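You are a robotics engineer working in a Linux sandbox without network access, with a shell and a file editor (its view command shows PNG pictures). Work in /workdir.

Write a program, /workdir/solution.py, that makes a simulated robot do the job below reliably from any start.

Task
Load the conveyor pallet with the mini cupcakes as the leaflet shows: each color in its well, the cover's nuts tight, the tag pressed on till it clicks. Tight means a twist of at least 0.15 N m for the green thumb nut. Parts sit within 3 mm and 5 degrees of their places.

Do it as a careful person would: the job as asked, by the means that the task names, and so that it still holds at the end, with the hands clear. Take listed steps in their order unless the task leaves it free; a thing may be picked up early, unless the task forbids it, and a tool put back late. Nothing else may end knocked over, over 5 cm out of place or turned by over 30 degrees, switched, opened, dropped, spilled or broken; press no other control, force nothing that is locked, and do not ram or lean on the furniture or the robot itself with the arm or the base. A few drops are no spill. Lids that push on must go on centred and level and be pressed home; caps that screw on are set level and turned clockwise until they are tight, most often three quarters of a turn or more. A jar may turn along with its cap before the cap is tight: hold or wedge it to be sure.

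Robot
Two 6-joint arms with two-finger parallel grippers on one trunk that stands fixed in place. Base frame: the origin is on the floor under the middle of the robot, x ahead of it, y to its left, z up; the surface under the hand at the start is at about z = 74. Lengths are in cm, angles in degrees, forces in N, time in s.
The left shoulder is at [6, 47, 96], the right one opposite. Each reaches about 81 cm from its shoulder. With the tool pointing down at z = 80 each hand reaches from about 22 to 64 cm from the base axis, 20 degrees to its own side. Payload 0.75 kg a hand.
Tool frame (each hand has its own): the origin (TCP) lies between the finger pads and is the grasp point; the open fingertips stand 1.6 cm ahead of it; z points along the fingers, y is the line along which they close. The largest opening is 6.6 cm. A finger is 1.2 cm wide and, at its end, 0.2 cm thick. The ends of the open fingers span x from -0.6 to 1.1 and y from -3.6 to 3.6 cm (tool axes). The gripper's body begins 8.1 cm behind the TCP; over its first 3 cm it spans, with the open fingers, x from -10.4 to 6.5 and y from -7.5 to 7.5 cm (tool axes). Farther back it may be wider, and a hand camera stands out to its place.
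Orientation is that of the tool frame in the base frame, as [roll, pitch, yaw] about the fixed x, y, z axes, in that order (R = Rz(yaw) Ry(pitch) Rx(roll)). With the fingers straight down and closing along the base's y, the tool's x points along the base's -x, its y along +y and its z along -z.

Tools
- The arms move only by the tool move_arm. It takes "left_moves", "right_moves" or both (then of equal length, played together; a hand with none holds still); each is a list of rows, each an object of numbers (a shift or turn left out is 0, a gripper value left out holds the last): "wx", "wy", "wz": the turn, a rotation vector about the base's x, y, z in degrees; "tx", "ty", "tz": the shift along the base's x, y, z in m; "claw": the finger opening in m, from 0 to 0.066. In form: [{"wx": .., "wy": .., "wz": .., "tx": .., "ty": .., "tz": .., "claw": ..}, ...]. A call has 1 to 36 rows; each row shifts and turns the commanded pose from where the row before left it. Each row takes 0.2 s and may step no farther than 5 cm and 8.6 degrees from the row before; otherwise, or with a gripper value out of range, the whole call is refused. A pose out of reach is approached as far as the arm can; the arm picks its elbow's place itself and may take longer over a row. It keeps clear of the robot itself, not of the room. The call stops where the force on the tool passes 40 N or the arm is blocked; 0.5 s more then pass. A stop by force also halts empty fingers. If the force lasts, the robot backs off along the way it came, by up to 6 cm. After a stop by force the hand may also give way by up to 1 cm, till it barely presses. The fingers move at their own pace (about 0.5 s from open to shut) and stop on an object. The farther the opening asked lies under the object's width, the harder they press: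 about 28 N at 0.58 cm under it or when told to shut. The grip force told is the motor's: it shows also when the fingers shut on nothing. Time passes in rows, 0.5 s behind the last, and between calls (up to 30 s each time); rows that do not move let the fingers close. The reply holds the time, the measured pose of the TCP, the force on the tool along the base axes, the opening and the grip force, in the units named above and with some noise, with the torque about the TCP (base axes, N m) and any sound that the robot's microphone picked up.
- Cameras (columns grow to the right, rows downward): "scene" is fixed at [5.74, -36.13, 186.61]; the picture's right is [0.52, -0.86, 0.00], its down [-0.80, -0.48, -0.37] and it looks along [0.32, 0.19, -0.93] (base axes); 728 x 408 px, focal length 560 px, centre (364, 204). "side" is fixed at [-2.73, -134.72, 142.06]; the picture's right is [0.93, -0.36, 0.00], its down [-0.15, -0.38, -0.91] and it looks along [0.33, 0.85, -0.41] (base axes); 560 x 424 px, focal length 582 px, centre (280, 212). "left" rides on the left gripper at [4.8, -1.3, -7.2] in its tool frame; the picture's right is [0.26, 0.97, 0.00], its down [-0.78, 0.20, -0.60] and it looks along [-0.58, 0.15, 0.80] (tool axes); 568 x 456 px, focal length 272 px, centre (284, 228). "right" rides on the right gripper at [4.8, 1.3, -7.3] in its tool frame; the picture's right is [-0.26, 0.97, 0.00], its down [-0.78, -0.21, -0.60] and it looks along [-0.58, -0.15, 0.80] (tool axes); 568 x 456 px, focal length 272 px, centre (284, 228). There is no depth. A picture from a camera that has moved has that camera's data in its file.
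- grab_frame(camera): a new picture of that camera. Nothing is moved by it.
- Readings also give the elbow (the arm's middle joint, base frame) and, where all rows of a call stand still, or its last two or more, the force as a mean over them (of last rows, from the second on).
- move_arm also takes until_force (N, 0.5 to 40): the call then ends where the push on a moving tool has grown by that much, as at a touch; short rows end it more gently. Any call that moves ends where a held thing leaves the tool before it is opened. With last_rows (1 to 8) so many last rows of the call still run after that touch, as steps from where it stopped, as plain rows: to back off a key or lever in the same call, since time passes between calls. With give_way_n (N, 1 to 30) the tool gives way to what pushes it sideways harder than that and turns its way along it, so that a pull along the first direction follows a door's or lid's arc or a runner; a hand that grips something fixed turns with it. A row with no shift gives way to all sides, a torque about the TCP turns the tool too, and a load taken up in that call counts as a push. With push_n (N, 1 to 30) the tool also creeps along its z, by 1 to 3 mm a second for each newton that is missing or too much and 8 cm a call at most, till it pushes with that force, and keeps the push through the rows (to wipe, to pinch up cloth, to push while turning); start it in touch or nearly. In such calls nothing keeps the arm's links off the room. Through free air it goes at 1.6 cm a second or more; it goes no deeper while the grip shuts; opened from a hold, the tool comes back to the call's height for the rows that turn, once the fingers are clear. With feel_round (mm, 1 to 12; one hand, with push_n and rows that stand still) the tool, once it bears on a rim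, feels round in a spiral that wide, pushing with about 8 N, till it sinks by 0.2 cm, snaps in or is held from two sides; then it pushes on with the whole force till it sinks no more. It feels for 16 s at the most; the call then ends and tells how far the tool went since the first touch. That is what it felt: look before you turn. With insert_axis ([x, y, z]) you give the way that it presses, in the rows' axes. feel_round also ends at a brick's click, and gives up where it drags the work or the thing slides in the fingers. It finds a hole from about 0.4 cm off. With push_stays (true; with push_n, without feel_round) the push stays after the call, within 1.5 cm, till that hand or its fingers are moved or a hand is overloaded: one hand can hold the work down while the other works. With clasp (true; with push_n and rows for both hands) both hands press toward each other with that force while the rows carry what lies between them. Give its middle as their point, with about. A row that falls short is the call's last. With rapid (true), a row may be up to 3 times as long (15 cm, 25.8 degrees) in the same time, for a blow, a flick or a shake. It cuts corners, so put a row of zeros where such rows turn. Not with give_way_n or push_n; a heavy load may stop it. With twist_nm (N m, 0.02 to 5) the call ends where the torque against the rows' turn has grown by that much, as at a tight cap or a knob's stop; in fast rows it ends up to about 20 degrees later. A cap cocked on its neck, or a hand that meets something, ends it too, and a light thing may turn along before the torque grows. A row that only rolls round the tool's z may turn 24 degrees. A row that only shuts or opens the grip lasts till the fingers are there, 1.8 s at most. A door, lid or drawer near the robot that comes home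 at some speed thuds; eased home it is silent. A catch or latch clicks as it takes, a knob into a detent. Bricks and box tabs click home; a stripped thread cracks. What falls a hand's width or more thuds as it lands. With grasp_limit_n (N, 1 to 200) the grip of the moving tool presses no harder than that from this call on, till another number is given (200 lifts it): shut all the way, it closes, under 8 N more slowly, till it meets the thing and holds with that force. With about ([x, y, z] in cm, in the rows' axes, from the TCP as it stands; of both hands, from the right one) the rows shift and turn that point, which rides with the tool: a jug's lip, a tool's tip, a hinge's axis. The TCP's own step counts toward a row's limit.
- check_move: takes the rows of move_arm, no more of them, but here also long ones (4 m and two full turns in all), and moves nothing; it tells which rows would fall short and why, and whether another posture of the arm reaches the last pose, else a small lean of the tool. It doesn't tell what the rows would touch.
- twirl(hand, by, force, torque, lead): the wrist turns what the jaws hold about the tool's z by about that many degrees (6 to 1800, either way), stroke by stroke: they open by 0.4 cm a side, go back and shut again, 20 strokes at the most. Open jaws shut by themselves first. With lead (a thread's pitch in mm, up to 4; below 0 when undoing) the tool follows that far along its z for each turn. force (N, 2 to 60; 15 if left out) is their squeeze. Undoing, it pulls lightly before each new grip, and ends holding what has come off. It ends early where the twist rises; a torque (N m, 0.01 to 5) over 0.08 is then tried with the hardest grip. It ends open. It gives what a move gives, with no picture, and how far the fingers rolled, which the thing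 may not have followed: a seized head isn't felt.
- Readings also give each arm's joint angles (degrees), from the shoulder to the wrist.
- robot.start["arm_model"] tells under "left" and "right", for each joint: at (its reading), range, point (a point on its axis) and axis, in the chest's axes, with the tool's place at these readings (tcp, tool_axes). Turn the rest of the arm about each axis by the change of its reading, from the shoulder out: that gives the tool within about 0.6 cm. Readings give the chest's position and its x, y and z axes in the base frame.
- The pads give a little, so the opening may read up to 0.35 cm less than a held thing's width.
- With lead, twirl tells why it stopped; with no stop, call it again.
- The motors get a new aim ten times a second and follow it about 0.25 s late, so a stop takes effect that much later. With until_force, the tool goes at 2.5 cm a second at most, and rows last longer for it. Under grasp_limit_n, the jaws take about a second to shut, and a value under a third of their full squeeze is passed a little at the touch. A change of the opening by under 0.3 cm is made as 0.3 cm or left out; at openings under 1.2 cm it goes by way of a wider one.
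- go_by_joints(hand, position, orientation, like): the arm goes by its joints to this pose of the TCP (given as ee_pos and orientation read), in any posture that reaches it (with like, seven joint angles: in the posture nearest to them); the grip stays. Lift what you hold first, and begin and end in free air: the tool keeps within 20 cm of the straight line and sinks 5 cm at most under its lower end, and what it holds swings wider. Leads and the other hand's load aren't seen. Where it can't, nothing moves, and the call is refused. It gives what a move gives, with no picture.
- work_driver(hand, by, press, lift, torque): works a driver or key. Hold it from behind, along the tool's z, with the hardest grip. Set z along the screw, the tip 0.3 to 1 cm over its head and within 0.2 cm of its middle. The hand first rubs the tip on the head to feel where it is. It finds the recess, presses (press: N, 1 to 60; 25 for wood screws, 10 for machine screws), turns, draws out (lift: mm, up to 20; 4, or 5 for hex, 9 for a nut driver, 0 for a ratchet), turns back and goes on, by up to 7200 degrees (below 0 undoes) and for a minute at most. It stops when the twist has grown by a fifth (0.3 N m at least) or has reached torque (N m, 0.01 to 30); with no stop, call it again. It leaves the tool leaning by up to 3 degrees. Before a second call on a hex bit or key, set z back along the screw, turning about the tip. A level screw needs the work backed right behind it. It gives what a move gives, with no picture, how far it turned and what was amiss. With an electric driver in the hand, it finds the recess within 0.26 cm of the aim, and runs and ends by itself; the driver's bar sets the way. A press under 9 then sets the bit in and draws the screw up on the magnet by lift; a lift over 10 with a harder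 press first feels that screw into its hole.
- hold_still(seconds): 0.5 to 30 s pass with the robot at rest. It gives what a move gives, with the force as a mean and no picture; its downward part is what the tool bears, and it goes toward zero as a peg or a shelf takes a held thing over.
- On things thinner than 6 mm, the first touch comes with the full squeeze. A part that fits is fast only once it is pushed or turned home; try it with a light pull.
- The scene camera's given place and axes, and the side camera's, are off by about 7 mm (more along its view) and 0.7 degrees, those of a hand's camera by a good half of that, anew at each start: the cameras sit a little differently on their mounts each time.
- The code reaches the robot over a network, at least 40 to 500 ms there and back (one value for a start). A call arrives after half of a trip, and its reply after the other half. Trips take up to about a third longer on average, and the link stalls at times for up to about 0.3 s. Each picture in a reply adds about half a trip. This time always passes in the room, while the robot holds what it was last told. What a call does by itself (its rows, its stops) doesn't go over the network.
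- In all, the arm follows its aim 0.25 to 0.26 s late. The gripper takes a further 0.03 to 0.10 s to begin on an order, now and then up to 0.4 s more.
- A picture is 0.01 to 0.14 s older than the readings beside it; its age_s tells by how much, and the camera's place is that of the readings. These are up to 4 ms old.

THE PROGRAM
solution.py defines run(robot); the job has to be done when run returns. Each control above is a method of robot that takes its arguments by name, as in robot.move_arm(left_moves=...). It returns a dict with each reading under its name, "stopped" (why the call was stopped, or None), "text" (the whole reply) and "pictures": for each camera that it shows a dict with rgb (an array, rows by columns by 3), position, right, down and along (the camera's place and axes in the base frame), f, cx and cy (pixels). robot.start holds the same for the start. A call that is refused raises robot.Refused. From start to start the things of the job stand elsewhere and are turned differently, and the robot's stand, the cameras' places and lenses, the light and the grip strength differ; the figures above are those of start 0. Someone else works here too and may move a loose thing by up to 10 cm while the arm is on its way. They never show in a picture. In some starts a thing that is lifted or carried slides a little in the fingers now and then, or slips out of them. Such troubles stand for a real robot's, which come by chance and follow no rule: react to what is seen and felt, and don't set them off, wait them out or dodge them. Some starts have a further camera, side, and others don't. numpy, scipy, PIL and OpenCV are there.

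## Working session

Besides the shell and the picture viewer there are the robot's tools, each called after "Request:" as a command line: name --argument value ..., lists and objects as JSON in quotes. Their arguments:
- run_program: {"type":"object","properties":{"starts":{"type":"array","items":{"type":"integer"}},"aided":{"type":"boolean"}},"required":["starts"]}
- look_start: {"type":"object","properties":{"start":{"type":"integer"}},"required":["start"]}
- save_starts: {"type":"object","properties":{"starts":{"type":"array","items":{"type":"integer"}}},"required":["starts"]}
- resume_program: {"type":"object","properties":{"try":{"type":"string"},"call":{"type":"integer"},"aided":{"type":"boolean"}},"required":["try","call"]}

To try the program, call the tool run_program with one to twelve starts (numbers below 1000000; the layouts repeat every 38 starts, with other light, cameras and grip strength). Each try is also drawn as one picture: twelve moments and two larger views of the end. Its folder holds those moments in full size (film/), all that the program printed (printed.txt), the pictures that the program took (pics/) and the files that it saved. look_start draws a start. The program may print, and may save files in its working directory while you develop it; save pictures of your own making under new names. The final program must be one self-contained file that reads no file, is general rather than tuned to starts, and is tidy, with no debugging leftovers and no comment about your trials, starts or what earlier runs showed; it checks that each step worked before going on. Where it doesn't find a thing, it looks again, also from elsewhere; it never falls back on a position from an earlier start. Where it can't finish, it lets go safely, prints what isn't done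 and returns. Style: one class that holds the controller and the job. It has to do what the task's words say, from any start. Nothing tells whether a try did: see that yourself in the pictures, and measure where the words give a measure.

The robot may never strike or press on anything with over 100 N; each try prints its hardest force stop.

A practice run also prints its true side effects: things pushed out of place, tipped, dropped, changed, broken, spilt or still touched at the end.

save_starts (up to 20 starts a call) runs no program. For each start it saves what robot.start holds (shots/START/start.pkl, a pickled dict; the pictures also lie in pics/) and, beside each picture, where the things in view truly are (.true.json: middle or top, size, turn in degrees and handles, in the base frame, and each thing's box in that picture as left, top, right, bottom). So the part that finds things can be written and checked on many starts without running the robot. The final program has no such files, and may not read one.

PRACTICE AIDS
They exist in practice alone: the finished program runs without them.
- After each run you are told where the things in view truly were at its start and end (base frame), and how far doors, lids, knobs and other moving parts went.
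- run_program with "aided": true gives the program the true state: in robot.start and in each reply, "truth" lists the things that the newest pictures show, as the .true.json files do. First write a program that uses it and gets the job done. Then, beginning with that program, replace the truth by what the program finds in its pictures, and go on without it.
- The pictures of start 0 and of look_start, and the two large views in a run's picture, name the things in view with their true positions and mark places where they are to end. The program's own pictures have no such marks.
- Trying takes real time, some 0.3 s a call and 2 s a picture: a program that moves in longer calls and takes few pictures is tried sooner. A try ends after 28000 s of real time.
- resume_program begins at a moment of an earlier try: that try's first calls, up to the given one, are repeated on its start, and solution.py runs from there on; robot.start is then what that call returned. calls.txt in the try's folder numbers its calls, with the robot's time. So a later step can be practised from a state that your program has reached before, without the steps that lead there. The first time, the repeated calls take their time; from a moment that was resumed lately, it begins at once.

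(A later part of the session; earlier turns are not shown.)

```bash
cd /workdir && cp sol_032.py solution.py && cat src/60_skills.py src/70_job.py src/90_run.py
```

```text
    # ------------------------------------------------------------ taking and setting down

    def reach_for(self, hand, thing, hold, opening):
        """Brings the open fingers round a thing, looking at it on the way."""
        self.grip(hand, opening)
        self.travel(hand, backed(self.pose(thing) @ hold, 9))
        for back in (4.5, 0):
            self.expect(hand, thing)
            self.move(hand, backed(self.pose(thing) @ hold, back), step=1.5)
        self.expect(hand, thing)
        self.settle(hand, self.pose(thing) @ hold, 0.1)

    def holds(self, hand, kind):
        return abs(self.opening(hand) - GRIPS[kind].width) < 0.4 and self.reply[hand + "_grasp_force"] > 1

    def close_on(self, hand, kind):
        self.grip(hand, 0, grasp_limit_n=GRIPS[kind].squeeze)
        if not self.holds(hand, kind):
            raise RuntimeError(f"the {hand} hand has no hold of the {kind}")

    def take(self, part, plan):
        hand = plan.hand
        part.tried.append(yaw_of(self.pose(part) @ plan.hold) + np.pi)
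        self.park(OTHER[hand])
        self.reach_for(hand, part, plan.hold, GRIPS[part.kind].opening)
        self.close_on(hand, part.kind)
        self.taken_from, self.hold = (part.parent, self.relation(part, part.parent)[0]), plan.hold
        self.attach(part, hand, np.r_[0.15, 0.15, 0.05, rad([1.2, 1.2, 2])])
        self.move(hand, raised(self.pose(hand), 3), step=1.0)
        self.watch(hand)
        if self.relation(part, hand)[0][2, 3] > inv(plan.hold)[2, 3] + 0.6:
            raise RuntimeError(f"the {name_of(part)} has slid down in the fingers")

    def check_hold(self, hand):
        part = self.held_by(hand)
        if not self.holds(hand, part.kind):
            raise RuntimeError(f"the {name_of(part)} has left the fingers")
        self.loosen(part, np.r_[0.03, 0.03, 0.03, rad([0.3, 0.3, 0.3])])
        return part

    def watch(self, hand, *marks):
        """Checks how the held part lies in the fingers. Tells whether the picture shows one of the marks, too."""
        part = self.check_hold(hand)
        *shown, held = self.look(hand, *marks, part)
        if held is False:
            raise RuntimeError(f"the {name_of(part)} has shifted in the fingers")
        return any(shown)

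    def marks(self):
        """What shows where the pallet is."""
        return [self.pallet] + [self.nest] * (self.nest.done and not self.cover.done)

    def tool_for(self, hand, parent, place, height=0.0):
        """The tool's pose at which the held part is so high over a place, given in the parent's axes."""
        part = self.held_by(hand)
        held = self.relation(part, hand)[0]
        if part.colour:                     # the tilt of a small part shows too badly to be made up for
            held[:3, :3] = self.hold[:3, :3].T
        return self.pose(parent) @ raised(place, height) @ inv(held)

    def height_of(self, hand):
        """Looks how high the held part is over its seat."""
        part = self.held_by(hand)
        self.watch(hand, self.pallet)
        return self.relation(part, self.pallet)[0][2, 3] - SEAT[part.kind]

    def hover(self, hand, parent, place, high, low):
        """Carries the held part over the place, and brings it down by sight to just above it."""
        marks = self.marks() if parent else []
        self.travel(hand, self.tool_for(hand, parent, place, high))
        if not self.watch(hand, *marks) and marks:
            raise RuntimeError("the pallet isn't where it should be")
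        self.move(hand, self.tool_for(hand, parent, place, low), step=1.2)
        self.watch(hand, *marks)
        self.settle(hand, self.tool_for(hand, parent, place, low), 0.07)

    def lower(self, hand, parent, place, height):
        self.move(hand, self.tool_for(hand, parent, place, height), step=0.5, free=False)

    def wiggle_on(self, hand, place, top, sunk, height, twist=0.0):
        """Lowers the held part in a small spiral till it has sunk so far over the studs, whose tops are so high over
        its place. height(hand) looks how high the part is. What the hand drifts as it presses is allowed for in the
        next try."""
        part, aim = self.held_by(hand), place
        spiral = [upright((radius * np.cos(k * np.pi / 4), radius * np.sin(k * np.pi / 4), top - 0.2 - 0.021 * k),
                          twist * radius * np.sin(k * np.pi / 2.7))
                  for k in range(22) for radius in [0.16 * min(1, k / 6, (21 - k) / 4)]]
        for _ in range(3):
            self.settle(hand, self.tool_for(hand, self.pallet, place, top + 0.35), 0.07, 4)
            height(hand)
            self.move(hand, *(self.tool_for(hand, self.pallet, aim @ step) for step in spiral), step=0.5, free=False)
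            depth = top - height(hand)
            drift = (self.relation(part, self.pallet)[0] - place)[:3, 3] * (1, 1, 0)
            if depth > sunk + 0.5 * max(0, norm(drift) - 0.15):
                return
            aim = frame(-np.clip(0.6 * drift, -0.15, 0.15)) @ aim
        raise RuntimeError(f"the {name_of(part)} doesn't go on")

    def let_go(self, hand, parent, place, spread):
        part = self.held_by(hand)
        self.grip(hand, GRIPS[part.kind].opening)
        self.attach(part, parent, spread, place)

    def rise(self, hand, by=5.0):
        self.move(hand, raised(self.pose(hand), by), step=1.5)

    def check_seat(self, hand, part, place, within):
        seen = self.look(hand, *self.marks(), part)[-1]
        if not seen or norm(own_step(place, self.relation(part, self.pallet)[0])[:3]) > within:
            raise RuntimeError(f"the {name_of(part)} doesn't sit in its place")

    def set_down(self, hand, parent, place):
        part = self.held_by(hand)
        self.hover(hand, parent, place, 5.0 if parent else 3.0, 1.7)
        self.lower(hand, parent, place, 0.0)
        self.let_go(hand, parent, place, np.r_[0.25, 0.25, 0.15 if parent else 0.02, rad([1.5, 1.5, 1.5])])
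        self.rise(hand)
        self.expect(hand, part)

    # ------------------------------------------------------------ making room

    def seat_of(self, part, shift=(0, 0, 0)):
        return frame(shift) @ self.pose(self.pallet) @ part.seat.pose

    def over_seat(self, part):
        return part.parent is self.pallet and norm((self.pose(part) - self.seat_of(part))[:2, 3]) < 0.4

    def loose_parts(self):
        return [part for part in self.load if part.parent is None]

    def pair_up(self, shift=(0, 0, 0)):
        """Gives each of two like parts the seat that suits it better."""
        for pair in combinations(self.loose_parts(), 2):
            if pair[0].colour and pair[0].colour == pair[1].colour:
                kept, swapped = (sum(effort(part.kind, self.pose(part), self.seat_of(owner, shift))
                                     for part, owner in zip(pair, owners)) for owners in (pair, pair[::-1]))
                if swapped < kept - 0.1:
                    pair[0].seat, pair[1].seat = pair[1].seat, pair[0].seat

    def put_aside(self, part, shift=(0, 0, 0), in_the_way=lambda kind, pose: False):
        """Moves a small part to a free spot from which its seat is easy to reach. Tells whether it could."""
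        start, obstacles, radius = self.pose(part), self.obstacles(part), SOLIDS[part.kind][0][2]
        xs, ys = (np.arange(low + radius, high - radius, 1.5) for low, high in zip(*self.table))
        places = np.array([(x, y, TABLE) for x in xs for y in ys])
        room = np.min([sweep_gap(self.pose(self.pallet), shift, places), norm(places - start[:3, 3], axis=1)] + [
            distance_to(SOLIDS[kind], apply(inv(pose), places + UP)) for kind, pose in obstacles], 0) - radius
        seat, tried = self.seat_of(part, shift), []

        def cost(place, gap):
            spot = upright(place)
            return (lean_cost(least_lean(start, spot)) + 2 * effort(part.kind, spot, seat)
                    + 0.15 * max(0, 5.5 - gap) ** 2 + 0.02 * norm(place - start[:3, 3])
                    + 0.2 * max(0, away(nearest_hand(spot), spot) - 54))

        for place, _ in sorted(zip(places[room > 2.4], room[room > 2.4]), key=lambda spot: cost(*spot)):
            untried = len(tried) < 20 and all(norm(place - old) > 4 for old in tried)
            if untried and not in_the_way(part.kind, upright(place)):
                tried.append(place)
                plan = plan_carry(part.kind, start, upright(place), obstacles, tried=part.tried)
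                if plan:
                    self.take(part, plan)
                    self.set_down(plan.hand, None, upright(place) @ plan.turn)
                    part.tried.clear()
                    return True
        return False

    def fetch(self, part):
        """Takes the part so that it can be seated; gives the hand and the part's place on the pallet."""
        for _ in range(3):
            plan = plan_carry(part.kind, self.pose(part), self.seat_of(part), self.obstacles(part),
                              seating=True, tried=part.tried)
            if plan:
                self.take(part, plan)
                return plan.hand, part.seat.pose @ plan.turn
            if not part.colour and not plan_carry(part.kind, self.pose(part), self.seat_of(part), [], seating=True):
                self.workplace = None
                break
            nearest = sorted((other for other in self.loose_parts() if other.colour),
                             key=lambda other: norm((self.pose(other) - self.pose(part))[:3, 3]))
            if not any(self.put_aside(other) for other in nearest[:3]):
                break
        raise RuntimeError(f"no hand can bring the {name_of(part)} to its place")

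    def stud_reach(self, shift=(0, 0, 0)):
        seats = [self.seat_of(part, shift) for part in self.load if part.kind == "nut"]
        return max(away(nearest_hand(seat), seat) for seat in seats)

    def plan_slide(self):
        """How far to slide the pallet, so that upright hands reach its studs and all seats are easy to reach,
        how each hand holds its stud on the way (not at all if it may stay), and whether that place suits all parts."""
        pallet, loose = self.pose(self.pallet), self.loose_parts()
        starts = [self.pose(part) for part in loose]
        outlines = [apply(start, footprint(part.kind)) for part, start in zip(loose, starts)]
        large = self.obstacles(*(thing for thing in self.things if thing.parent or thing.colour), self.pallet)
        walls = np.vstack([np.zeros((1, 3))] + [apply(pose, footprint(kind)) for kind, pose in large])
        costs = {}
        for shift in ((x, y, 0) for x in np.arange(-21, 7, 1.5) for y in np.arange(-24, 25, 1.5)):
            slides, strip = any(shift), apply(pallet, footprint("pallet"))[:, 0].min() + shift[0] - self.table[0][0]
            if slides and (sweep_gap(pallet, shift, walls).min() < 1.5 or strip < 5.3):
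                continue
            self.pair_up(shift)
            short = max(0, self.stud_reach(shift) - (55.8 if slides else 57.3))
            costs[shift] = slides + 0.05 * norm(shift) + 20 * (short > 0) + short + sum(
                effort(part.kind, start, self.seat_of(part, shift)) * (0.5 if part.colour else 1.2)
                + slides * (sweep_gap(pallet, shift, outline).min() < 1.5)
                for part, start, outline in zip(loose, starts, outlines))
        boxed_in = [(part.kind, start) for part, start in zip(loose, starts)
                    if part.colour and not plan_carry(part.kind, start, start, large)]
        choices = []
        for shift in sorted(costs, key=costs.get):
            holds = self.stud_holds(shift, large) if any(shift) else {}
            if holds is not None:
                plans = [plan_carry(part.kind, start, self.seat_of(part, shift), [], seating=True)
                         for part, start in zip(loose, starts) if not part.colour]
                plans += [plan_carry(kind, start, start, self.once_loaded(shift)) for kind, start in boxed_in]
                choices.append((costs[shift] + 15 * plans.count(None), shift, holds, all(plans)))
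                if all(plans) or len(choices) > 30:
                    break
        _, shift, holds, suits = min(choices)
        self.pair_up(shift)
        return np.array(shift), holds, suits

    def stud_holds(self, shift, obstacles):
        """Each hand's pose in the pallet's axes as it holds the stud on its side for a slide, or None."""
        pallet, holds = self.pose(self.pallet), {}
        studs = sorted((frame((x, y, 0)) for x, y in STUDS), key=lambda stud: -(pallet @ stud)[1, 3])
        for hand, stud in zip(HANDS, studs):
            plan = plan_carry("stud", pallet @ stud, frame(shift) @ pallet @ stud, obstacles, hands=[hand])
            if plan is None:
                return None
            holds[hand] = stud @ plan.hold
        return holds

    def once_loaded(self, shift):
        """The large obstacles, as they will be when the pallet has slid and its cover is on."""
        return ([(part.kind, self.seat_of(part, shift)) for part in (self.nest, self.cover)]
                + [("pallet", frame(shift) @ self.pose(self.pallet))] + self.obstacles(self.pallet, *self.load))

    def slide_paths(self, shift, starts):
        count = int(norm(shift) / 0.7) + 3
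        return {hand: [frame(shift * part) @ start for part in (1 - np.cos(np.linspace(0, np.pi, count))) / 2]
                for hand, start in starts.items()}

    def slide(self, shift, holds):
        """Draws the pallet over the table, each hand by one of its studs."""
        self.park(*HANDS)
        for hand, hold in holds.items():
            self.reach_for(hand, self.pallet, hold, GRIPS["stud"].opening)
        for hand in HANDS:
            self.close_on(hand, "stud")
        before = np.mean([self.pose(hand)[:3, 3] for hand in HANDS], 0)
        try:
            self.follow(self.slide_paths(shift, {hand: self.pose(hand) for hand in HANDS}))
        finally:
            went = (np.mean([self.pose(hand)[:3, 3] for hand in HANDS], 0) - before) * (1, 1, 0)
            self.attach(self.pallet, None, np.r_[0.4, 0.4, 0.01, rad([0.1, 0.1, 2])],
                        frame(went) @ self.pose(self.pallet))
        self.follow({hand: [self.pose(hand)] for hand in HANDS})
        for hand in HANDS:
            self.grip(hand, GRIPS["stud"].opening)
        for hand in HANDS:
            self.rise(hand, 8)
            self.expect(hand, self.pallet)

    def clear_up(self, shift, holds):
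        """Puts aside the small parts that are in the way of the slide, or that the loaded pallet would cut off."""
        pallet = self.pose(self.pallet)
        hands = sum(self.slide_paths(shift, {hand: pallet @ hold for hand, hold in holds.items()}).values(), [])
        loaded = self.once_loaded(shift)

        def blocks(kind, pose):
            return bool(holds) and (sweep_gap(pallet, shift, apply(pose, footprint(kind))).min() < 1.5
                                    or gaps(hands, hand_points(GRIPS["stud"].opening), [(kind, pose)]).min() < 0.6)

        def in_the_way(kind, pose):
            plan = not blocks(kind, pose) and plan_carry(kind, pose, pose, loaded)
            return not plan or plan.cost > 9

        for _ in self.load:
            parts = [part for part in self.loose_parts() if part.colour and in_the_way(part.kind, self.pose(part))]
            parts.sort(key=lambda part: (part.kind != "cupcake", -self.pose(part)[1, 3]))
            if not any(self.put_aside(part, shift, in_the_way) for part in parts):
                break
        for part in parts:
            if blocks(part.kind, self.pose(part)):
                raise RuntimeError(f"the {name_of(part)} is in the pallet's way")

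    def make_room(self):
        for _ in range(3):
            shift, holds, suits = self.plan_slide()
            self.clear_up(shift, holds)
            if holds:
                self.slide(shift, holds)
            if not holds or suits and self.stud_reach() < 57.5:
                break
        self.workplace = self.pose(self.pallet)

    # ------------------------------------------------------------ the leaflet's steps

    def fit_plate(self, plate):
        """Puts the nest or the cover over the two studs, while the other hand's camera watches the far one."""
        hand, place = self.fetch(plate)
        helper, top = OTHER[hand], STUD_TOP - SEAT[plate.kind]

        def ear_height(hand):
            """How high the higher ear is over its seat; inf if that isn't seen. The clear cover shows badly from
            right above, so only the helper looks at it."""
            self.check_hold(hand)
            own = self.look(hand, *self.marks(), *[plate] * (plate is self.nest))
            *shown, seen = self.look(helper, *self.marks(), plate)
            if not any(shown + own[:len(shown)]):
                raise RuntimeError("the pallet isn't where it should be")
            ears = apply(self.relation(plate, self.pallet)[0], [(x, y, 0) for x, y in STUDS])
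            return np.inf if seen is False else ears[:, 2].max() - SEAT[plate.kind]

        self.travel(hand, self.tool_for(hand, self.pallet, place, 6.5 if plate is self.cover else 4.5))
        end = min(apply(self.pose(self.pallet), [(0.75 * x, y, STUD_TOP) for x, y in STUDS]),
                  key=lambda point: norm(point - SHOULDER[helper]))
        slant = bearing(helper, end) - yaw_of(self.pose(self.pallet))
        across = [swing for swing in (0, -15, 15, -30, 30) if abs(np.sin(slant + rad(swing))) > 0.55]
        self.grip(helper, OPEN)
        if not any(self.aim_camera(helper, end, distance, 29, swings=across) for distance in (21, 25, 29)):
            helper = hand
        ear_height(hand)
        self.move(hand, self.tool_for(hand, self.pallet, place, top + 0.9), step=1.2)
        ear_height(hand)
        self.wiggle_on(hand, place, top, 0.35, ear_height, rad(3))
        self.lower(hand, self.pallet, place, -0.25)
        if ear_height(hand) > 0.6 * top:
            raise RuntimeError(f"the {plate.kind} doesn't go down")
        self.lower(hand, self.pallet, place, 0.0)
        self.let_go(hand, self.pallet, place, np.r_[0.1, 0.1, 0.1, rad([0.5, 0.3, 0.4])])
        self.rise(hand, 7)
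        self.check_seat(helper, plate, place, 0.35)

    def seat_cupcake(self, cupcake):
        hand, place = self.fetch(cupcake)
        self.set_down(hand, self.pallet, place)
        self.check_seat(hand, cupcake, place, 0.6)

    def roll(self, hand, degrees, count):
        """Rows that turn the tool about its own axis, clockwise as seen from behind it."""
        return [row_of(np.r_[0, 0, 0, self.arms[hand].command[:3, 2] * rad(degrees / count)])] * count + [{}]

    def turn_nut(self, hand, squeeze):
        """Four strokes, forth with the fingers shut and back with them open."""
        forth = [{"claw": 0.0}] + self.roll(hand, STROKE, 3)
        back = [{"claw": TURN_OPENING / 100}] + self.roll(hand, -STROKE, 3)
        self.play({hand: (forth + back) * 3 + forth}, grasp_limit_n=squeeze)
        self.arms[hand].command = self.arms[hand].command @ upright((0, 0, 0), rad(STROKE))

    def is_tight(self, hand):
        """A slow stroke, clear of the cover, that ends where the nut stands well more than the least twist."""
        self.grip(hand, 0, grasp_limit_n=FIRM)
        if self.play({hand: self.roll(hand, 32, 10)}, twist_nm=TIGHT + 0.05)["stopped"]:
            return True
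        self.play({hand: [{"claw": TURN_OPENING / 100}] + self.roll(hand, -32, 2)})
        return False

    def set_on_stud(self, nut):
        hand, place = self.fetch(nut)
        top = STUD_TOP - SEAT["nut"]
        self.hover(hand, self.pallet, place, 4.5, top + 0.35)
        self.wiggle_on(hand, place, top, 0.1, self.height_of)
        self.lower(hand, self.pallet, place, top - 0.3)
        self.let_go(hand, self.pallet, raised(place, top - 0.2), np.r_[0.05, 0.05, 0.15, rad([1, 1, 0])])

    def screw_on(self, nut):
        """Sets the nut on its stud and turns it, firmly once it is nearly down on the cover, till it is tight."""
        if not self.over_seat(nut):
            self.set_on_stud(nut)
        hand, inward = nearest_hand(self.seat_of(nut)), 0 if nut.seat.pose[0, 3] < 0 else np.pi
        hold = nut.seat.pose @ hold_for("nut", inward, TURN_LEAN) @ upright((0, 0, 0), rad(-STROKE / 2))
        if norm((self.pose(hand) - self.pose(nut))[:3, 3]) > 4:
            self.park(OTHER[hand])
            self.reach_for(hand, nut, inv(self.relation(nut, self.pallet)[0]) @ hold, GRIPS["nut"].opening)
        self.loosen(self.pallet, [0.2, 0.2, 0, 0, 0, rad(0.8)])
        self.loosen(nut, [0, 0, 0.4, 0, 0, 0])
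        state, doubt = self.state.copy(), self.doubt.copy()
        for _ in range(24):
            self.grip(hand, TURN_OPENING)
            state[self.pallet.at] = self.state[self.pallet.at]          # the pallet may creep under the strokes,
            self.state, self.doubt = state.copy(), doubt.copy()         # but the same view again adds no certainty
            if not self.look(hand, self.pallet, nut)[1]:
                raise RuntimeError("the nut isn't on its stud")
            self.settle(hand, self.pose(self.pallet) @ hold, 0.1)
            down = self.relation(nut, self.pallet)[0][2, 3] < SEAT["nut"] + 0.22
            if down and self.is_tight(hand):
                break
            self.turn_nut(hand, FIRM if down else GRIPS["nut"].squeeze)
        else:
            raise RuntimeError("the nut doesn't get tight")
        self.grip(hand, GRIPS["nut"].opening)
        self.rise(hand)
        self.resume_control(hand)
        self.check_seat(hand, nut, nut.seat.pose, 0.35)

    def set_on_pin(self, tag):
        hand, place = self.fetch(tag)
        top = PIN_TOP - SEAT["tag"]
        self.hover(hand, self.pallet, place, 4.5, top + 0.35)
        self.wiggle_on(hand, place, top, 0.35, self.height_of)
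        self.let_go(hand, self.pallet, raised(place, 0.1), np.r_[0.1, 0.1, 0.2, rad([2, 2, 0])])
        self.rise(hand, 4)
        self.check_seat(hand, tag, tag.seat.pose, 0.5)

    def press_on(self, tag):
        """Sets the tag on its pin and presses on it with the shut fingers, harder by steps, until it clicks."""
        if not self.over_seat(tag):
            self.set_on_pin(tag)
        plan = plan_carry("tag", self.seat_of(tag), self.seat_of(tag), self.obstacles(tag), seating=True)
        if plan is None:
            raise RuntimeError("no hand reaches the tag")
        hand, tips = plan.hand, inv(self.relation(tag, self.pallet)[0]) @ tag.seat.pose @ frame(turn=plan.hold[:3, :3])
        toe = 0.8 if plan.hold[2, 0] < -0.05 else 0.35          # leaning fingers touch with their corner
        self.park(OTHER[hand])
        self.clicked = False
        for aside in (0.0, -0.25, 0.25):
            self.reach_for(hand, tag, raised(tips, 2.3) @ frame((-toe - aside, 0, -TIP)), 0.0)
            self.move(hand, raised(self.pose(hand), -0.45), step=0.3, free=False)
            self.push_down(hand)
            self.rise(hand)
            if self.clicked:
                break
        else:
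            raise RuntimeError("the tag hasn't clicked")
        self.grip(hand, GRIPS["tag"].opening)
        self.check_seat(hand, tag, tag.seat.pose, 0.35)

    def push_down(self, hand):
        try:
            for push in range(14, 100, 7):
                self.arms[hand].push = push
                reply = self.follow({hand: [self.pose(hand)]})
                if self.clicked or norm(reply[hand + "_ft_force"]) > 35:
                    break
        finally:
            self.arms[hand].push = 0.0

    # ------------------------------------------------------------ the job

    def get_ready(self):
        for hand in HANDS:
            if not self.arms[hand].parked:
                self.resume_control(hand)
                halfway = tool_pose([30, 30 * SIDE[hand], 102], rad(-35) * SIDE[hand])
                self.move(hand, raised(self.pose(hand), 3), halfway, PARKED[hand], step=4.0)
                self.arms[hand].parked = True
        self.survey()
        for hand in HANDS:
            self.calibrate(hand)

    def fill(self, seats):
        """Fills one more of a step's seats: the hardest to reach first, but last those that need both hands."""
        def rank(part):
            cost = effort(part.kind, self.pose(part), self.seat_of(part))
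            return part.parent is None, cost >= 5, -cost

        moved = self.workplace is None or norm((self.pose(self.pallet) - self.workplace)[:3, 3]) > 2
        if moved and self.cover.parent is None:
            self.make_room()
        self.pair_up()
        part = min((part for part in self.load if not part.done and any(part.seat is seat for seat in seats)), key=rank)
        {"nest": self.fit_plate, "cupcake": self.seat_cupcake, "cover": self.fit_plate,
         "nut": self.screw_on, "tag": self.press_on}[part.kind](part)
        part.done = True

    def lose(self, part):
        """A part that has left the fingers is sought anew; over the pallet, first right under where it was."""
        pose = self.pose(part)
        if self.over_pallet(part, pose):
            under = upright([*pose[:2, 3], TABLE + SEAT[part.kind] + 0.3], yaw_of(pose))
            self.attach(part, self.pallet, SLACK_FALLEN, inv(self.pose(self.pallet)) @ under)
        else:
            part.parent = part.base = None

    def withdraw(self):
        """Puts back what a hand still holds, and takes the hands away."""
        for hand in sorted(HANDS, key=lambda hand: self.held_by(hand) is not None):
            part = self.held_by(hand)
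            if part and not self.holds(hand, part.kind):
                part = self.lose(part)
            if not self.arms[hand].parked:
                if not part:
                    self.grip(hand, min(OPEN, self.opening(hand) + 1.2))
                self.rise(hand, 4 if self.pose(hand)[2, 3] < 95 else 0)
                self.resume_control(hand)
                if part:
                    self.travel(hand, self.tool_for(hand, *self.taken_from, 2.0))
                    self.look(hand, part)
                    self.lower(hand, *self.taken_from, 0.0)
                    self.let_go(hand, *self.taken_from, SLACK_RESTING)
                    self.rise(hand)
                self.park(hand)

    def attempt(self, step, *arguments):
        """Does a step; after a mishap it puts things back, looks the table over and tries again."""
        for again in range(5):
            try:
                if again and step != self.withdraw:
                    self.withdraw()
                    self.survey()
                step(*arguments)
                return True
            except (RuntimeError, self.robot.Refused) as mishap:
                print(f"At {self.reply['clock']:.0f} s: {mishap}")
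        return False

    def work(self):
        if self.attempt(self.get_ready):
            all(self.attempt(self.fill, step) for step in STEPS for _ in step)
        if not self.attempt(self.withdraw):
            print("The hands could not be taken away.")
        left = [name_of(part) for part in self.load if not part.done]
        print("Not done: " + ", ".join(left) if left else "The pallet is loaded.")


def run(robot):
    PalletLoader(robot).work()
```

```bash
cd /workdir && cat src/30_vision.py src/40_parts.py src/45_fit.py src/47_find.py
```

```text
# ---------------------------------------------------------------- pictures

TINTS = {                         # weights of red, green and blue, and of the brightness
    "light": (0, 0, 0, 1), "dark": (0, 0, 0, -1), "blue": (-1.5, 0, 1.5, 0), "green": (-1, 2, -1, 0),
    "orange": (1.2, 0, -1.2, 0), "pink": (2, -1.5, -0.5, 0), "white": (2, -1, -1, 1), "brown": (2, -1, -1, -0.5),
}


def project(picture, points):
    """Pixels of points given in the camera's axes."""
    depth = np.maximum(points[..., 2:], 0.5)
    return picture["f"] * points[..., :2] / depth + [picture["cx"] - 0.5, picture["cy"] - 0.5]


def sample(image, pixels):
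    pixels = np.asarray(pixels, np.float32)
    return cv2.remap(image, pixels[..., 0], pixels[..., 1], cv2.INTER_LINEAR, borderMode=cv2.BORDER_REPLICATE)


def tint(rgb, name):
    """One plane of a picture in which things of the named colour stand out, on a like scale for all."""
    red, green, blue = np.moveaxis(np.asarray(rgb, np.float32), -1, 0)
    level = red + green + blue + 45
    *weights, light = TINTS[name]
    return (weights[0] * red + weights[1] * green + weights[2] * blue) / level + light * np.sqrt(level / 810)


def ring(x, y, radius, count=None):
    count = count or max(12, int(radius * 16))
    angles = 2 * np.pi * np.arange(count) / count
    return np.stack([x + radius * np.cos(angles), y + radius * np.sin(angles)], 1)


def rounded(corners, step=0.4):
    """The outline of a polygon whose corners are given as x, y and radius, counter-clockwise."""
    corners = np.array(corners, float)
    points = []
    for before, (*corner, radius), after in zip(np.roll(corners, 1, 0), corners, np.roll(corners, -1, 0)):
        back, ahead = [(other[:2] - corner) / norm(other[:2] - corner) for other in (before, after)]
        for angle in np.linspace(0, np.pi / 2, 5 if radius else 1):
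            points.append(corner + radius * (back * (1 - np.sin(angle)) + ahead * (1 - np.cos(angle))))
    return np.concatenate([np.linspace(a, b, int(np.ceil(norm(b - a) / step)), endpoint=False)
                           for a, b in zip(points, points[1:] + points[:1])])


def flat_edge(outline, z):
    """The middles and the lengthwise steps of a closed outline; the thing lies to the left of each step."""
    steps = np.roll(outline, -1, 0) - outline
    return np.c_[outline + steps / 2, np.full(len(steps), z)], np.c_[steps, np.zeros(len(steps))]


def plate_edge(outline, low, high, eye):
    """The silhouette of a plate: its lower edge where the side faces the eye, else its upper edge."""
    points, steps = flat_edge(outline, high)
    points[(np.cross(steps, UP) * (eye - points)).sum(1) > 0, 2] = low
    return points, steps


def round_edge(profile, eye):
    """The silhouette of a convex body of revolution, given as pairs of radius and height."""
    return hull_edge(np.concatenate([np.c_[ring(0, 0, radius, 32), np.full(32, z)] for radius, z in profile]), eye)


def hull_edge(points, eye):
    """The silhouette of the convex body that the points span."""
    along = points.mean(0) - eye
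    across = np.cross(along, [0.6, 0.8, 0.01])
    axes = np.array([v / norm(v) for v in (across, np.cross(along, across), along)])
    seen = (points - eye) @ axes.T
    order = cv2.convexHull((1000 * seen[:, :2] / seen[:, 2:]).astype(np.float32), clockwise=True, returnPoints=False)
    hull = points[order[:, 0]]
    hull = np.concatenate([np.linspace(a, b, int(np.ceil(norm(b - a) / 0.3)), endpoint=False)
                           for a, b in zip(hull, np.roll(hull, -1, 0))])
    steps = np.roll(hull, -1, 0) - hull
    return hull + steps / 2, steps


# ---------------------------------------------------------------- the parts
# A part's frame lies in the middle of its underside; the pallet's x follows its arrow. A solid is an upright
# prism with round corners: x, y, half length, half width, corner radius, bottom, top.

PALLET_TOP = 1.2
STUDS = ((13.7, 0.0), (-13.7, 0.0))
STUD_TOP = 3.8
PIN, PIN_TOP = (13.8, -5.6), 2.0
SEAT = {"cupcake": PALLET_TOP, "tag": PALLET_TOP, "nest": 2.0, "cover": 2.6, "nut": 3.0}      # heights over the table
ARROW = rounded([(-15.4, -5.77, 0), (-12.97, -5.77, 0), (-12.97, -6.68, 0), (-11.0, -5.2, 0),
                 (-12.97, -3.72, 0), (-12.97, -4.6, 0), (-15.4, -4.6, 0)])
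PALLET_OUTLINE = rounded([(16, 7.8, 1.2), (-16, 7.8, 1.2), (-16, -7.8, 1.2), (16, -7.8, 1.2)])
HALF_PLATE = [(10.4, -7, 1), (10.4, -1.7, 0), (15.4, -1.7, 1), (15.4, 1.7, 1), (10.4, 1.7, 0), (10.4, 7, 1)]
PLATE_OUTLINE = rounded(HALF_PLATE + [(-x, -y, radius) for x, y, radius in HALF_PLATE])
WELLS = ((-6.8, 3.4, "pink"), (0.0, 3.4, "white"), (6.8, 3.4, "brown"),          # the leaflet's step 3
         (-6.8, -3.4, "white"), (0.0, -3.4, "brown"), (6.8, -3.4, "pink"))       # and its step 4
STEPS = [[SimpleNamespace(kind=kind, colour=colour, pose=frame((x, y, SEAT[kind]))) for x, y, colour in seats]
         for kind, seats in (("nest", [(0, 0, None)]), ("cupcake", WELLS[:3]), ("cupcake", WELLS[3:]),
                             ("cover", [(0, 0, None)]), ("nut", [(*stud, "green") for stud in STUDS]),
                             ("tag", [(*PIN, "orange")]))]                       # the seats that each step fills
PROFILES = {                                                                    # radius and height
    "cupcake": ((1.7, 0), (2.26, 2.3), (1.9, 3.87), (1.2, 4.5), (0.45, 5.05)),
    "nut": ((1.3, 0.4), (1.37, 0.5), (1.37, 1.45), (1.2, 1.6)),
    "tag": ((1.2, 0), (1.2, 1.72), (1.12, 1.8)),
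    "knob": ((1.6, 6.1), (1.6, 7.55), (1.47, 7.68)),
}
ROUGHNESS = {"cupcake": 0.1, "nut": 0.03, "leaflet": 0.15}
COLOURS = {                       # against the table: least and most brightness, red over green, green over blue
    "pink": (1.6, 9.0, 0.38, -0.09), "white": (1.9, 9.0, 0.04, 0.06), "brown": (0.6, 0.95, 0.25, 0.08),
    "green": (1.1, 2.0, -0.6, 0.57), "orange": (1.3, 3.0, 0.62, 0.48),
}
LEAFLET_SLOPE = 0.51              # its frame lies in the middle of its foot, and it leans back along y
SOLIDS = {
    "pallet": [(0, 0, 16, 7.8, 1.2, 0, PALLET_TOP - 0.05)] + [(x, y, 0.3, 0.3, 0.3, 1, STUD_TOP) for x, y in STUDS]
              + [(x, y, 0.8, 0.8, 0.8, 1, SEAT["nest"]) for x, y in STUDS],
    "nest": [(0, 0, 10.4, 7, 1, 0, 0.55), (0, 0, 15.4, 1.7, 1, 0, 0.55), (0, 0, 2.5, 0.6, 0.1, 0, 3.6)],
    "cover": [(0, 0, 9.9, 6.5, 1, 0, 6.2), (0, 0, 10.4, 7, 1, 0, 0.3), (0, 0, 15.4, 1.7, 1, 0, 0.3),
              (0, 0, 1.6, 1.6, 1.6, 6, 7.8)],
    "cupcake": [(0, 0, 2.25, 2.25, 2.25, 0, 4.0), (0, 0, 1.4, 1.4, 1.4, 0, 5.3)],
    "nut": [(0, 0, 1.37, 1.37, 1.37, 0, 1.6)],
    "tag": [(0, 0, 1.2, 1.2, 1.2, 0, 1.8)],
    "hand": [(-2, 0, 11, 6, 5, -25, -5), (0, 0, 4.5, 9.5, 2, -13, -5), (0, 0, 4, 6, 2, -5, 2)],  # with room round it
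    "stud": [(0, 0, 0.3, 0.3, 0.3, 0, STUD_TOP)],
    "leaflet": [(0, LEAFLET_SLOPE * z + 4, 21, 4, 0, 0, z + 3) for z in range(0, 27, 3)],
}

# A finger's convex pieces in the tool's axes. Each triple gives x, thickness and z of two corners.
TIP = 1.68
FINGER = [np.array([(x, y, z) for x, thick, z in corners for y in (0, thick)]) for corners in (
    ((0.84, 0.14, TIP), (-0.14, 0.14, TIP), (1.43, 1.15, -1.0), (-0.65, 1.15, -1.0)),
    ((0.8, 0.15, TIP), (-0.2, 0.15, TIP), (2.0, 2.0, -3.0), (-2.8, 2.3, -4.3), (-2.8, 2.3, -5.2)),
    ((2.3, 2.2, -3.2), (2.9, 2.3, -3.9), (2.9, 2.3, -5.0), (2.5, 2.3, -6.5), (-2.5, 2.3, -6.5), (-2.8, 2.3, -4.3)))]


def name_of(part):
    return f"{part.colour} {part.kind}" if part.colour else part.kind


def distance_to(solids, points):
    """How far each point lies outside the solids; below zero inside."""
    nearest = np.full(points.shape[:-1], np.inf)
    for x, y, half_x, half_y, radius, low, high in solids:
        flat = np.abs(points[..., :2] - (x, y)) - (half_x - radius, half_y - radius)
        side = norm(np.maximum(flat, 0), axis=-1) + np.minimum(flat.max(-1), 0) - radius
        over = np.abs(points[..., 2] - (low + high) / 2) - (high - low) / 2
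        outside = np.hypot(np.maximum(side, 0), np.maximum(over, 0))
        nearest = np.minimum(nearest, outside + np.minimum(np.maximum(side, over), 0))
    return nearest


def edges_of(thing, eye):
    """A part's edges as seen from the eye: for each the tint that is high inside it, points and steps."""
    if thing.kind == "fingers":
        edges = [hull_edge((FINGER[0] + [0, OPEN / 2, 0]) * [1, side, 1], eye) for side in (-1, 1)]
        return [("dark", points[points[:, 2] > 0], steps[points[:, 2] > 0]) for points, steps in edges]
    if thing.kind == "pallet":
        return [("light", *flat_edge(PALLET_OUTLINE, PALLET_TOP - 0.05)),
                ("light", *flat_edge(ARROW[::-1], PALLET_TOP))]
    if thing.kind == "leaflet":
        points, steps = flat_edge(rounded([(-21, 0, 0), (21, 0, 0), (21, 8, 0), (-21, 8, 0)]), 0.0)
        points[:, 2], steps[:, 2] = points[:, 1] / LEAFLET_SLOPE, steps[:, 1] / LEAFLET_SLOPE
        return [("light", points[points[:, 1] < 7.9], steps[points[:, 1] < 7.9])]
    if thing.kind == "nest":
        wells = [ring(x, y, 2.17)[::-1] for x, y, _ in WELLS]
        return [("blue", *plate_edge(outline, 0, 0.55, eye)) for outline in [PLATE_OUTLINE] + wells]
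    if thing.kind == "cover":
        points, steps = plate_edge(PLATE_OUTLINE, 0, 0.25, eye)
        clear = norm((points + (eye - points) * 7 / eye[2])[:, :2], axis=1) > 2.1          # of the knob
        return [("light", points[clear], steps[clear]), ("white", *round_edge(PROFILES["knob"], eye))]
    points, steps = round_edge(PROFILES[thing.kind], eye)
    clear = points[:, 2] > (2.0 if thing.kind == "cupcake" else -1.0)
    return [(thing.colour, points[clear], steps[clear])]


def obscured(thing, points, eye, others):
    """Which points on a part's edges are hidden from the eye or, on a pale part, have nothing dark behind them.
    The other things are given by their kind and the inverse of their pose."""
    rays = (points - eye) / norm(points - eye, axis=1)[:, None]
    lost = np.zeros(len(points), bool)
    before = points[:, None] - rays[:, None] * np.geomspace(0.5, 12, 24)[:, None]
    for kind, into in others:
        lost |= (distance_to(SOLIDS[kind][-1:] if kind == "cover" else SOLIDS[kind], apply(into, before)) < 0.1).any(1)
    if thing.kind == "cover" or thing.colour == "white":
        depths = np.geomspace(0.15, 50, 50)
        behind = points[:, None] + rays[:, None] * depths[:, None]
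        dark, pale = behind[..., 2] < TABLE, np.tile(depths == depths[-1], (len(points), 1))
        for kind, into in others:
            if kind == "nest":
                dark |= distance_to(SOLIDS[kind], apply(into, behind)) < 0
            elif kind == "pallet":
                pale |= distance_to(SOLIDS[kind][:1], apply(into, behind)) < 0.5 + 0.04 * depths
            elif kind != "cover":
                pale |= distance_to(SOLIDS[kind], apply(into, behind)) < 0.05 + 0.04 * depths
        lost |= pale[np.arange(len(points)), (dark | pale).argmax(1)]
    return lost


def finger_mask(picture, mount, opening):
    """Where a hand's own fingers stand in its picture."""
    mask = np.zeros(picture["rgb"].shape[:2], np.uint8)
    for side in (-1, 1):
        for piece in FINGER:
            corners = apply(inv(mount), (piece + [0, opening / 2, 0]) * [1, side, 1])
            cv2.fillConvexPoly(mask, cv2.convexHull(project(picture, corners).round().astype(np.int32)), 1)
    return cv2.dilate(mask, np.ones((9, 9), np.uint8))


def fit_edges(picture, thing, pose, doubt, hidden):
    """Fits a part's edges to the picture, from its expected pose in the camera's axes and that pose's
    covariance. Gives the fitted pose, what the edges tell about it, and how much of them was found."""
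    height, width = picture["rgb"].shape[:2]
    planes = {}

    def visible_edges(pose):
        parts = edges_of(thing, inv(pose)[:3, 3])
        names = np.concatenate([[name] * len(points) for name, points, _ in parts])
        points, steps = (np.concatenate([part[k] for part in parts]) for k in (1, 2))
        seen = apply(pose, points)
        pixels = project(picture, seen)
        keep = (seen[:, 2] > 2) & (np.abs(pixels - [width / 2, height / 2]) < [width / 2 - 4, height / 2 - 4]).all(1)
        keep[keep] = ~hidden(points[keep], pixels[keep], pose)
        names, points, steps, seen, pixels = (a[keep] for a in (names, points, steps, seen, pixels))
        along = project(picture, apply(pose, points + steps / 2)) - project(picture, apply(pose, points - steps / 2))
        length = norm(along, axis=1) + 1e-9
        lens = np.dstack([np.broadcast_to(np.eye(2), (len(seen), 2, 2)), -seen[:, :2] / seen[:, 2:]])
        shift = picture["f"] / seen[:, 2:, None] * lens @ pose[:3, :3]
        for name in set(names) - set(planes):
            planes[name] = tint(picture["rgb"], name)
        return SimpleNamespace(names=names, pixels=pixels, length=length, along=along / length[:, None],
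                               out=along[:, ::-1] * [-1, 1] / length[:, None],
                               slope=np.concatenate([shift, np.cross(points[:, None], shift)], 2))

    def read(images, edge, pixels):
        values = np.zeros(pixels.shape[:-1], np.float32)
        for name in set(edge.names):
            values[edge.names == name] = sample(images[name], pixels[edge.names == name])
        return values

    def contrast(inner, outer):
        """What lies behind a white cupcake may be paler than it."""
        return np.maximum(inner - outer, 0.6 * (outer - inner)) if thing.colour == "white" else inner - outer

    def spread_of(edge, doubt):
        return np.sqrt(np.einsum("nai,ij,naj->n", edge.slope, doubt, edge.slope).mean())

    edge = visible_edges(pose)
    if len(edge.names) < 8:
        return None
    rough = ROUGHNESS.get(thing.kind, 0.0) * picture["f"] / pose[2, 3]
    expected, step, cloud = pose, np.zeros(6), doubt
    chance = np.random.default_rng(0)
    for _ in range(5):
        spread = spread_of(edge, cloud)
        if spread < 1.5:
            break
        blur = np.clip(spread / 5, 1.0, 4.0)
        soft = {name: cv2.GaussianBlur(plane, (0, 0), blur) for name, plane in planes.items()}
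        tries = step + chance.multivariate_normal(np.zeros(6), 1.5 * cloud, 3000, check_valid="ignore")
        pixels = edge.pixels[:, None] + (edge.slope @ tries.T).transpose(0, 2, 1)
        reach = 1.3 * blur * edge.out[:, None]
        drop = np.clip(contrast(read(soft, edge, pixels - reach), read(soft, edge, pixels + reach)), -0.05, 0.15)
        score = np.sqrt(edge.length) @ drop
        best = tries[np.argsort(-score)[:12]]
        step, cloud = best[:3].mean(0), 0.5 * np.cov(best.T) + 0.06 * cloud
    pose = expected @ nudge(step)
    firmness = inv(doubt + 1e-10 * np.eye(6))
    for radius in (7, 5, 3, 3, 2.5):
        radius += round(2 * rough)
        edge = visible_edges(pose)
        if len(edge.names) < 8:
            return None
        offsets = np.arange(-radius - 1, radius + 1.1, 0.5)
        across = edge.pixels[:, None] + offsets[:, None] * edge.out[:, None]
        profile = sum(read(planes, edge, across + k * edge.along[:, None]) for k in (-1, 0, 1)) / 3
        drop, offsets = contrast(profile[:, :-4], profile[:, 4:]), offsets[2:-2]
        peak = np.clip(np.argmax(drop * np.exp(-0.5 * (offsets / radius) ** 2), 1), 1, len(offsets) - 2)
        before, strength, after = (drop[np.arange(len(peak)), peak + k] for k in (-1, 0, 1))
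        bend = np.minimum(before - 2 * strength + after, -1e-6)
        miss = offsets[peak] + 0.5 * np.clip(0.5 * (before - after) / bend, -1, 1)
        found = strength > 0.025
        share = np.minimum(edge.length, 8) / max(8, np.minimum(edge.length, 8).sum() / (10 if rough else 40))
        rows = np.c_[np.einsum("na,nai->ni", edge.out, edge.slope), np.ones(len(miss))]
        off = own_step(expected, pose)
        scale, step = max(0.5, rough, radius / 4 - 0.1), np.zeros(7)
        for _ in range(3):
            weight = found * share / (scale ** 2 + (miss - rows @ step) ** 2)
            info, pull = rows.T @ (weight[:, None] * rows), rows.T @ (weight * miss)
            info[6, 6] += 0.4 ** -2
            step = np.linalg.solve(info + np.pad(firmness, (0, 1)), pull - np.r_[firmness @ off, 0])
        fitted, pose = pose, pose @ nudge(step[:6])
    good = found & (np.abs(miss - rows @ step) < 1.2 + 1.5 * rough)
    return SimpleNamespace(pose=fitted, info=info[:6, :6] - np.outer(info[6, :6], info[6, :6]) / info[6, 6],
                           pull=pull[:6] - info[6, :6] * pull[6] / info[6, 6], surprise=off @ firmness @ off,
                           length=edge.length.sum(), part=edge.length @ good / edge.length.sum())


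def own_step(start, goal):
    """The small step, in the start's own axes, that leads to the goal."""
    between = inv(start) @ goal
    return np.r_[between[:3, 3], rot_vector(between)]



# ---------------------------------------------------------------- finding things on the table

CELL = 0.5
GRID = np.stack(np.meshgrid(np.arange(5, 95, CELL), np.arange(-85, 75, CELL), indexing="ij"), -1)
WORK_AREA = (np.abs(GRID - (46, -5)) < (33, 65)).all(-1)


def top_view(picture, eye, image, z):
    """The image as it falls on a plane so high over the table; zero where the camera doesn't see."""
    pixels = project(picture, apply(inv(eye), np.dstack([GRID, np.full(GRID.shape[:2], TABLE + z)])))
    return cv2.remap(image.astype(np.float32), *np.moveaxis(pixels, -1, 0).astype(np.float32), cv2.INTER_LINEAR)


def cover_up(mask, picture, pose, solids):
    """Marks in the mask what the solids hide; the pose is theirs in the camera's axes."""
    for x, y, half_x, half_y, _, low, high in solids:
        corners = apply(pose, [(x + i * (half_x + 0.5), y + j * (half_y + 0.5), z)
                               for i in (-1, 1) for j in (-1, 1) for z in (low, high)])
        cv2.fillConvexPoly(mask, cv2.convexHull(project(picture, corners).round().astype(np.int32)), 1)


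def find_by_outline(picture, eye, mask, thing):
    """The pose on the table at which a large part's outline matches best, in a list that may be empty."""
    layers, whole = [], 0.0
    for name, points, steps in edges_of(thing, 1000 * UP):
        if thing.kind == "cover":           # its ears and its knob show best
            steps = steps * np.where((np.abs(points[:, :1]) > 11) | (points[:, 2:] > 5), 3, 1)
        levels = 2.5 * np.round(points[:, 2] / 2.5) if np.ptp(points[:, 2]) > 2 else 0 * points[:, 2] + points[0, 2]
        for z in set(levels):
            plane = cv2.GaussianBlur(top_view(picture, eye, tint(picture["rgb"], name), z), (0, 0), 0.8)
            seen = cv2.erode(top_view(picture, eye, 1 - mask, z), np.ones((5, 5))) > 0.99
            rise = np.array(np.gradient(plane)).transpose(1, 2, 0) @ [1, 1j]
            layers.append((np.fft.fft2(seen * rise / np.maximum(np.abs(rise), 0.012)),
                           points[levels == z, :2] @ [1, 1j], steps[levels == z, :2] @ [1j, -1]))
        whole += norm(steps[:, :2], axis=1).sum()
    best = ({"leaflet": 0.8, "cover": 0.52}.get(thing.kind, 0.6) * whole, [])
    for yaw in rad(np.arange(*{"pallet": (0, 360), "leaflet": (-135, -45)}.get(thing.kind, (0, 180)), 3)):
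        spectrum = 0
        for rises, places, inward in layers:
            places, pattern = places * np.exp(1j * yaw) / CELL, np.zeros(GRID.shape[:2], complex)
            np.add.at(pattern, (places.real.round().astype(int), places.imag.round().astype(int)), inward)
            spectrum = spectrum + rises * np.fft.fft2(pattern * np.exp(1j * yaw)).conj()
        score = np.fft.ifft2(spectrum).real * WORK_AREA * (thing.kind != "leaflet" or GRID[..., 0] > 45)
        if score.max() > best[0]:
            best = (score.max(), [upright([*GRID[np.unravel_index(score.argmax(), score.shape)], TABLE], yaw)])
    return best[1]


def find_by_colour(picture, eye, mask, thing):
    """The poses on the table of round patches of a small part's colour and size, the best first."""
    rgb = cv2.GaussianBlur(picture["rgb"].astype(np.float32), (0, 0), 0.7) + 1
    near = (np.abs(GRID - (45, -8)) < (20, 45)).all(-1) & (top_view(picture, eye, 1 - mask, 0) > 0.99)
    table = top_view(picture, eye, rgb, 0)[near]
    if len(table) < 500:
        return []
    rgb /= np.median(table[np.argsort(table.sum(1))[len(table) // 5:len(table) // 2]], 0)
    level, (least, most, *hue) = rgb.mean(2), COLOURS[thing.colour]
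    stray = norm(-np.diff(rgb, axis=2) / level[..., None] - hue, axis=2) / (0.03 + 0.05 * least + 0.2 * norm(hue))
    likeness = np.exp(-0.5 * (stray ** 2 + (np.log(level / np.clip(level, least, most)) / 0.2) ** 2)) * (1 - mask)
    radius, z = {"cupcake": (2.0, 3.8), "nut": (1.3, 1.2), "tag": (1.2, 1.3)}[thing.kind]
    away = CELL * norm(np.mgrid[-8:9, -8:9], axis=0)
    disc, around = away < 0.85 * radius, np.abs(away - radius - 1.1) < 0.4
    score = cv2.filter2D(top_view(picture, eye, likeness, z), -1, disc / disc.sum() - 1.5 * around / around.sum())
    score *= WORK_AREA
    poses = []
    while score.max() > 0.42 and len(poses) < 6:
        distance = norm(GRID - GRID[np.unravel_index(score.argmax(), score.shape)], axis=2)
        weight = np.maximum(score - 0.6 * score.max(), 0) * (distance < radius)
        poses.append(upright([*(GRID * weight[..., None]).sum((0, 1)) / weight.sum(), TABLE]))
        score[distance < 1.6 * radius] = 0
    return poses
```

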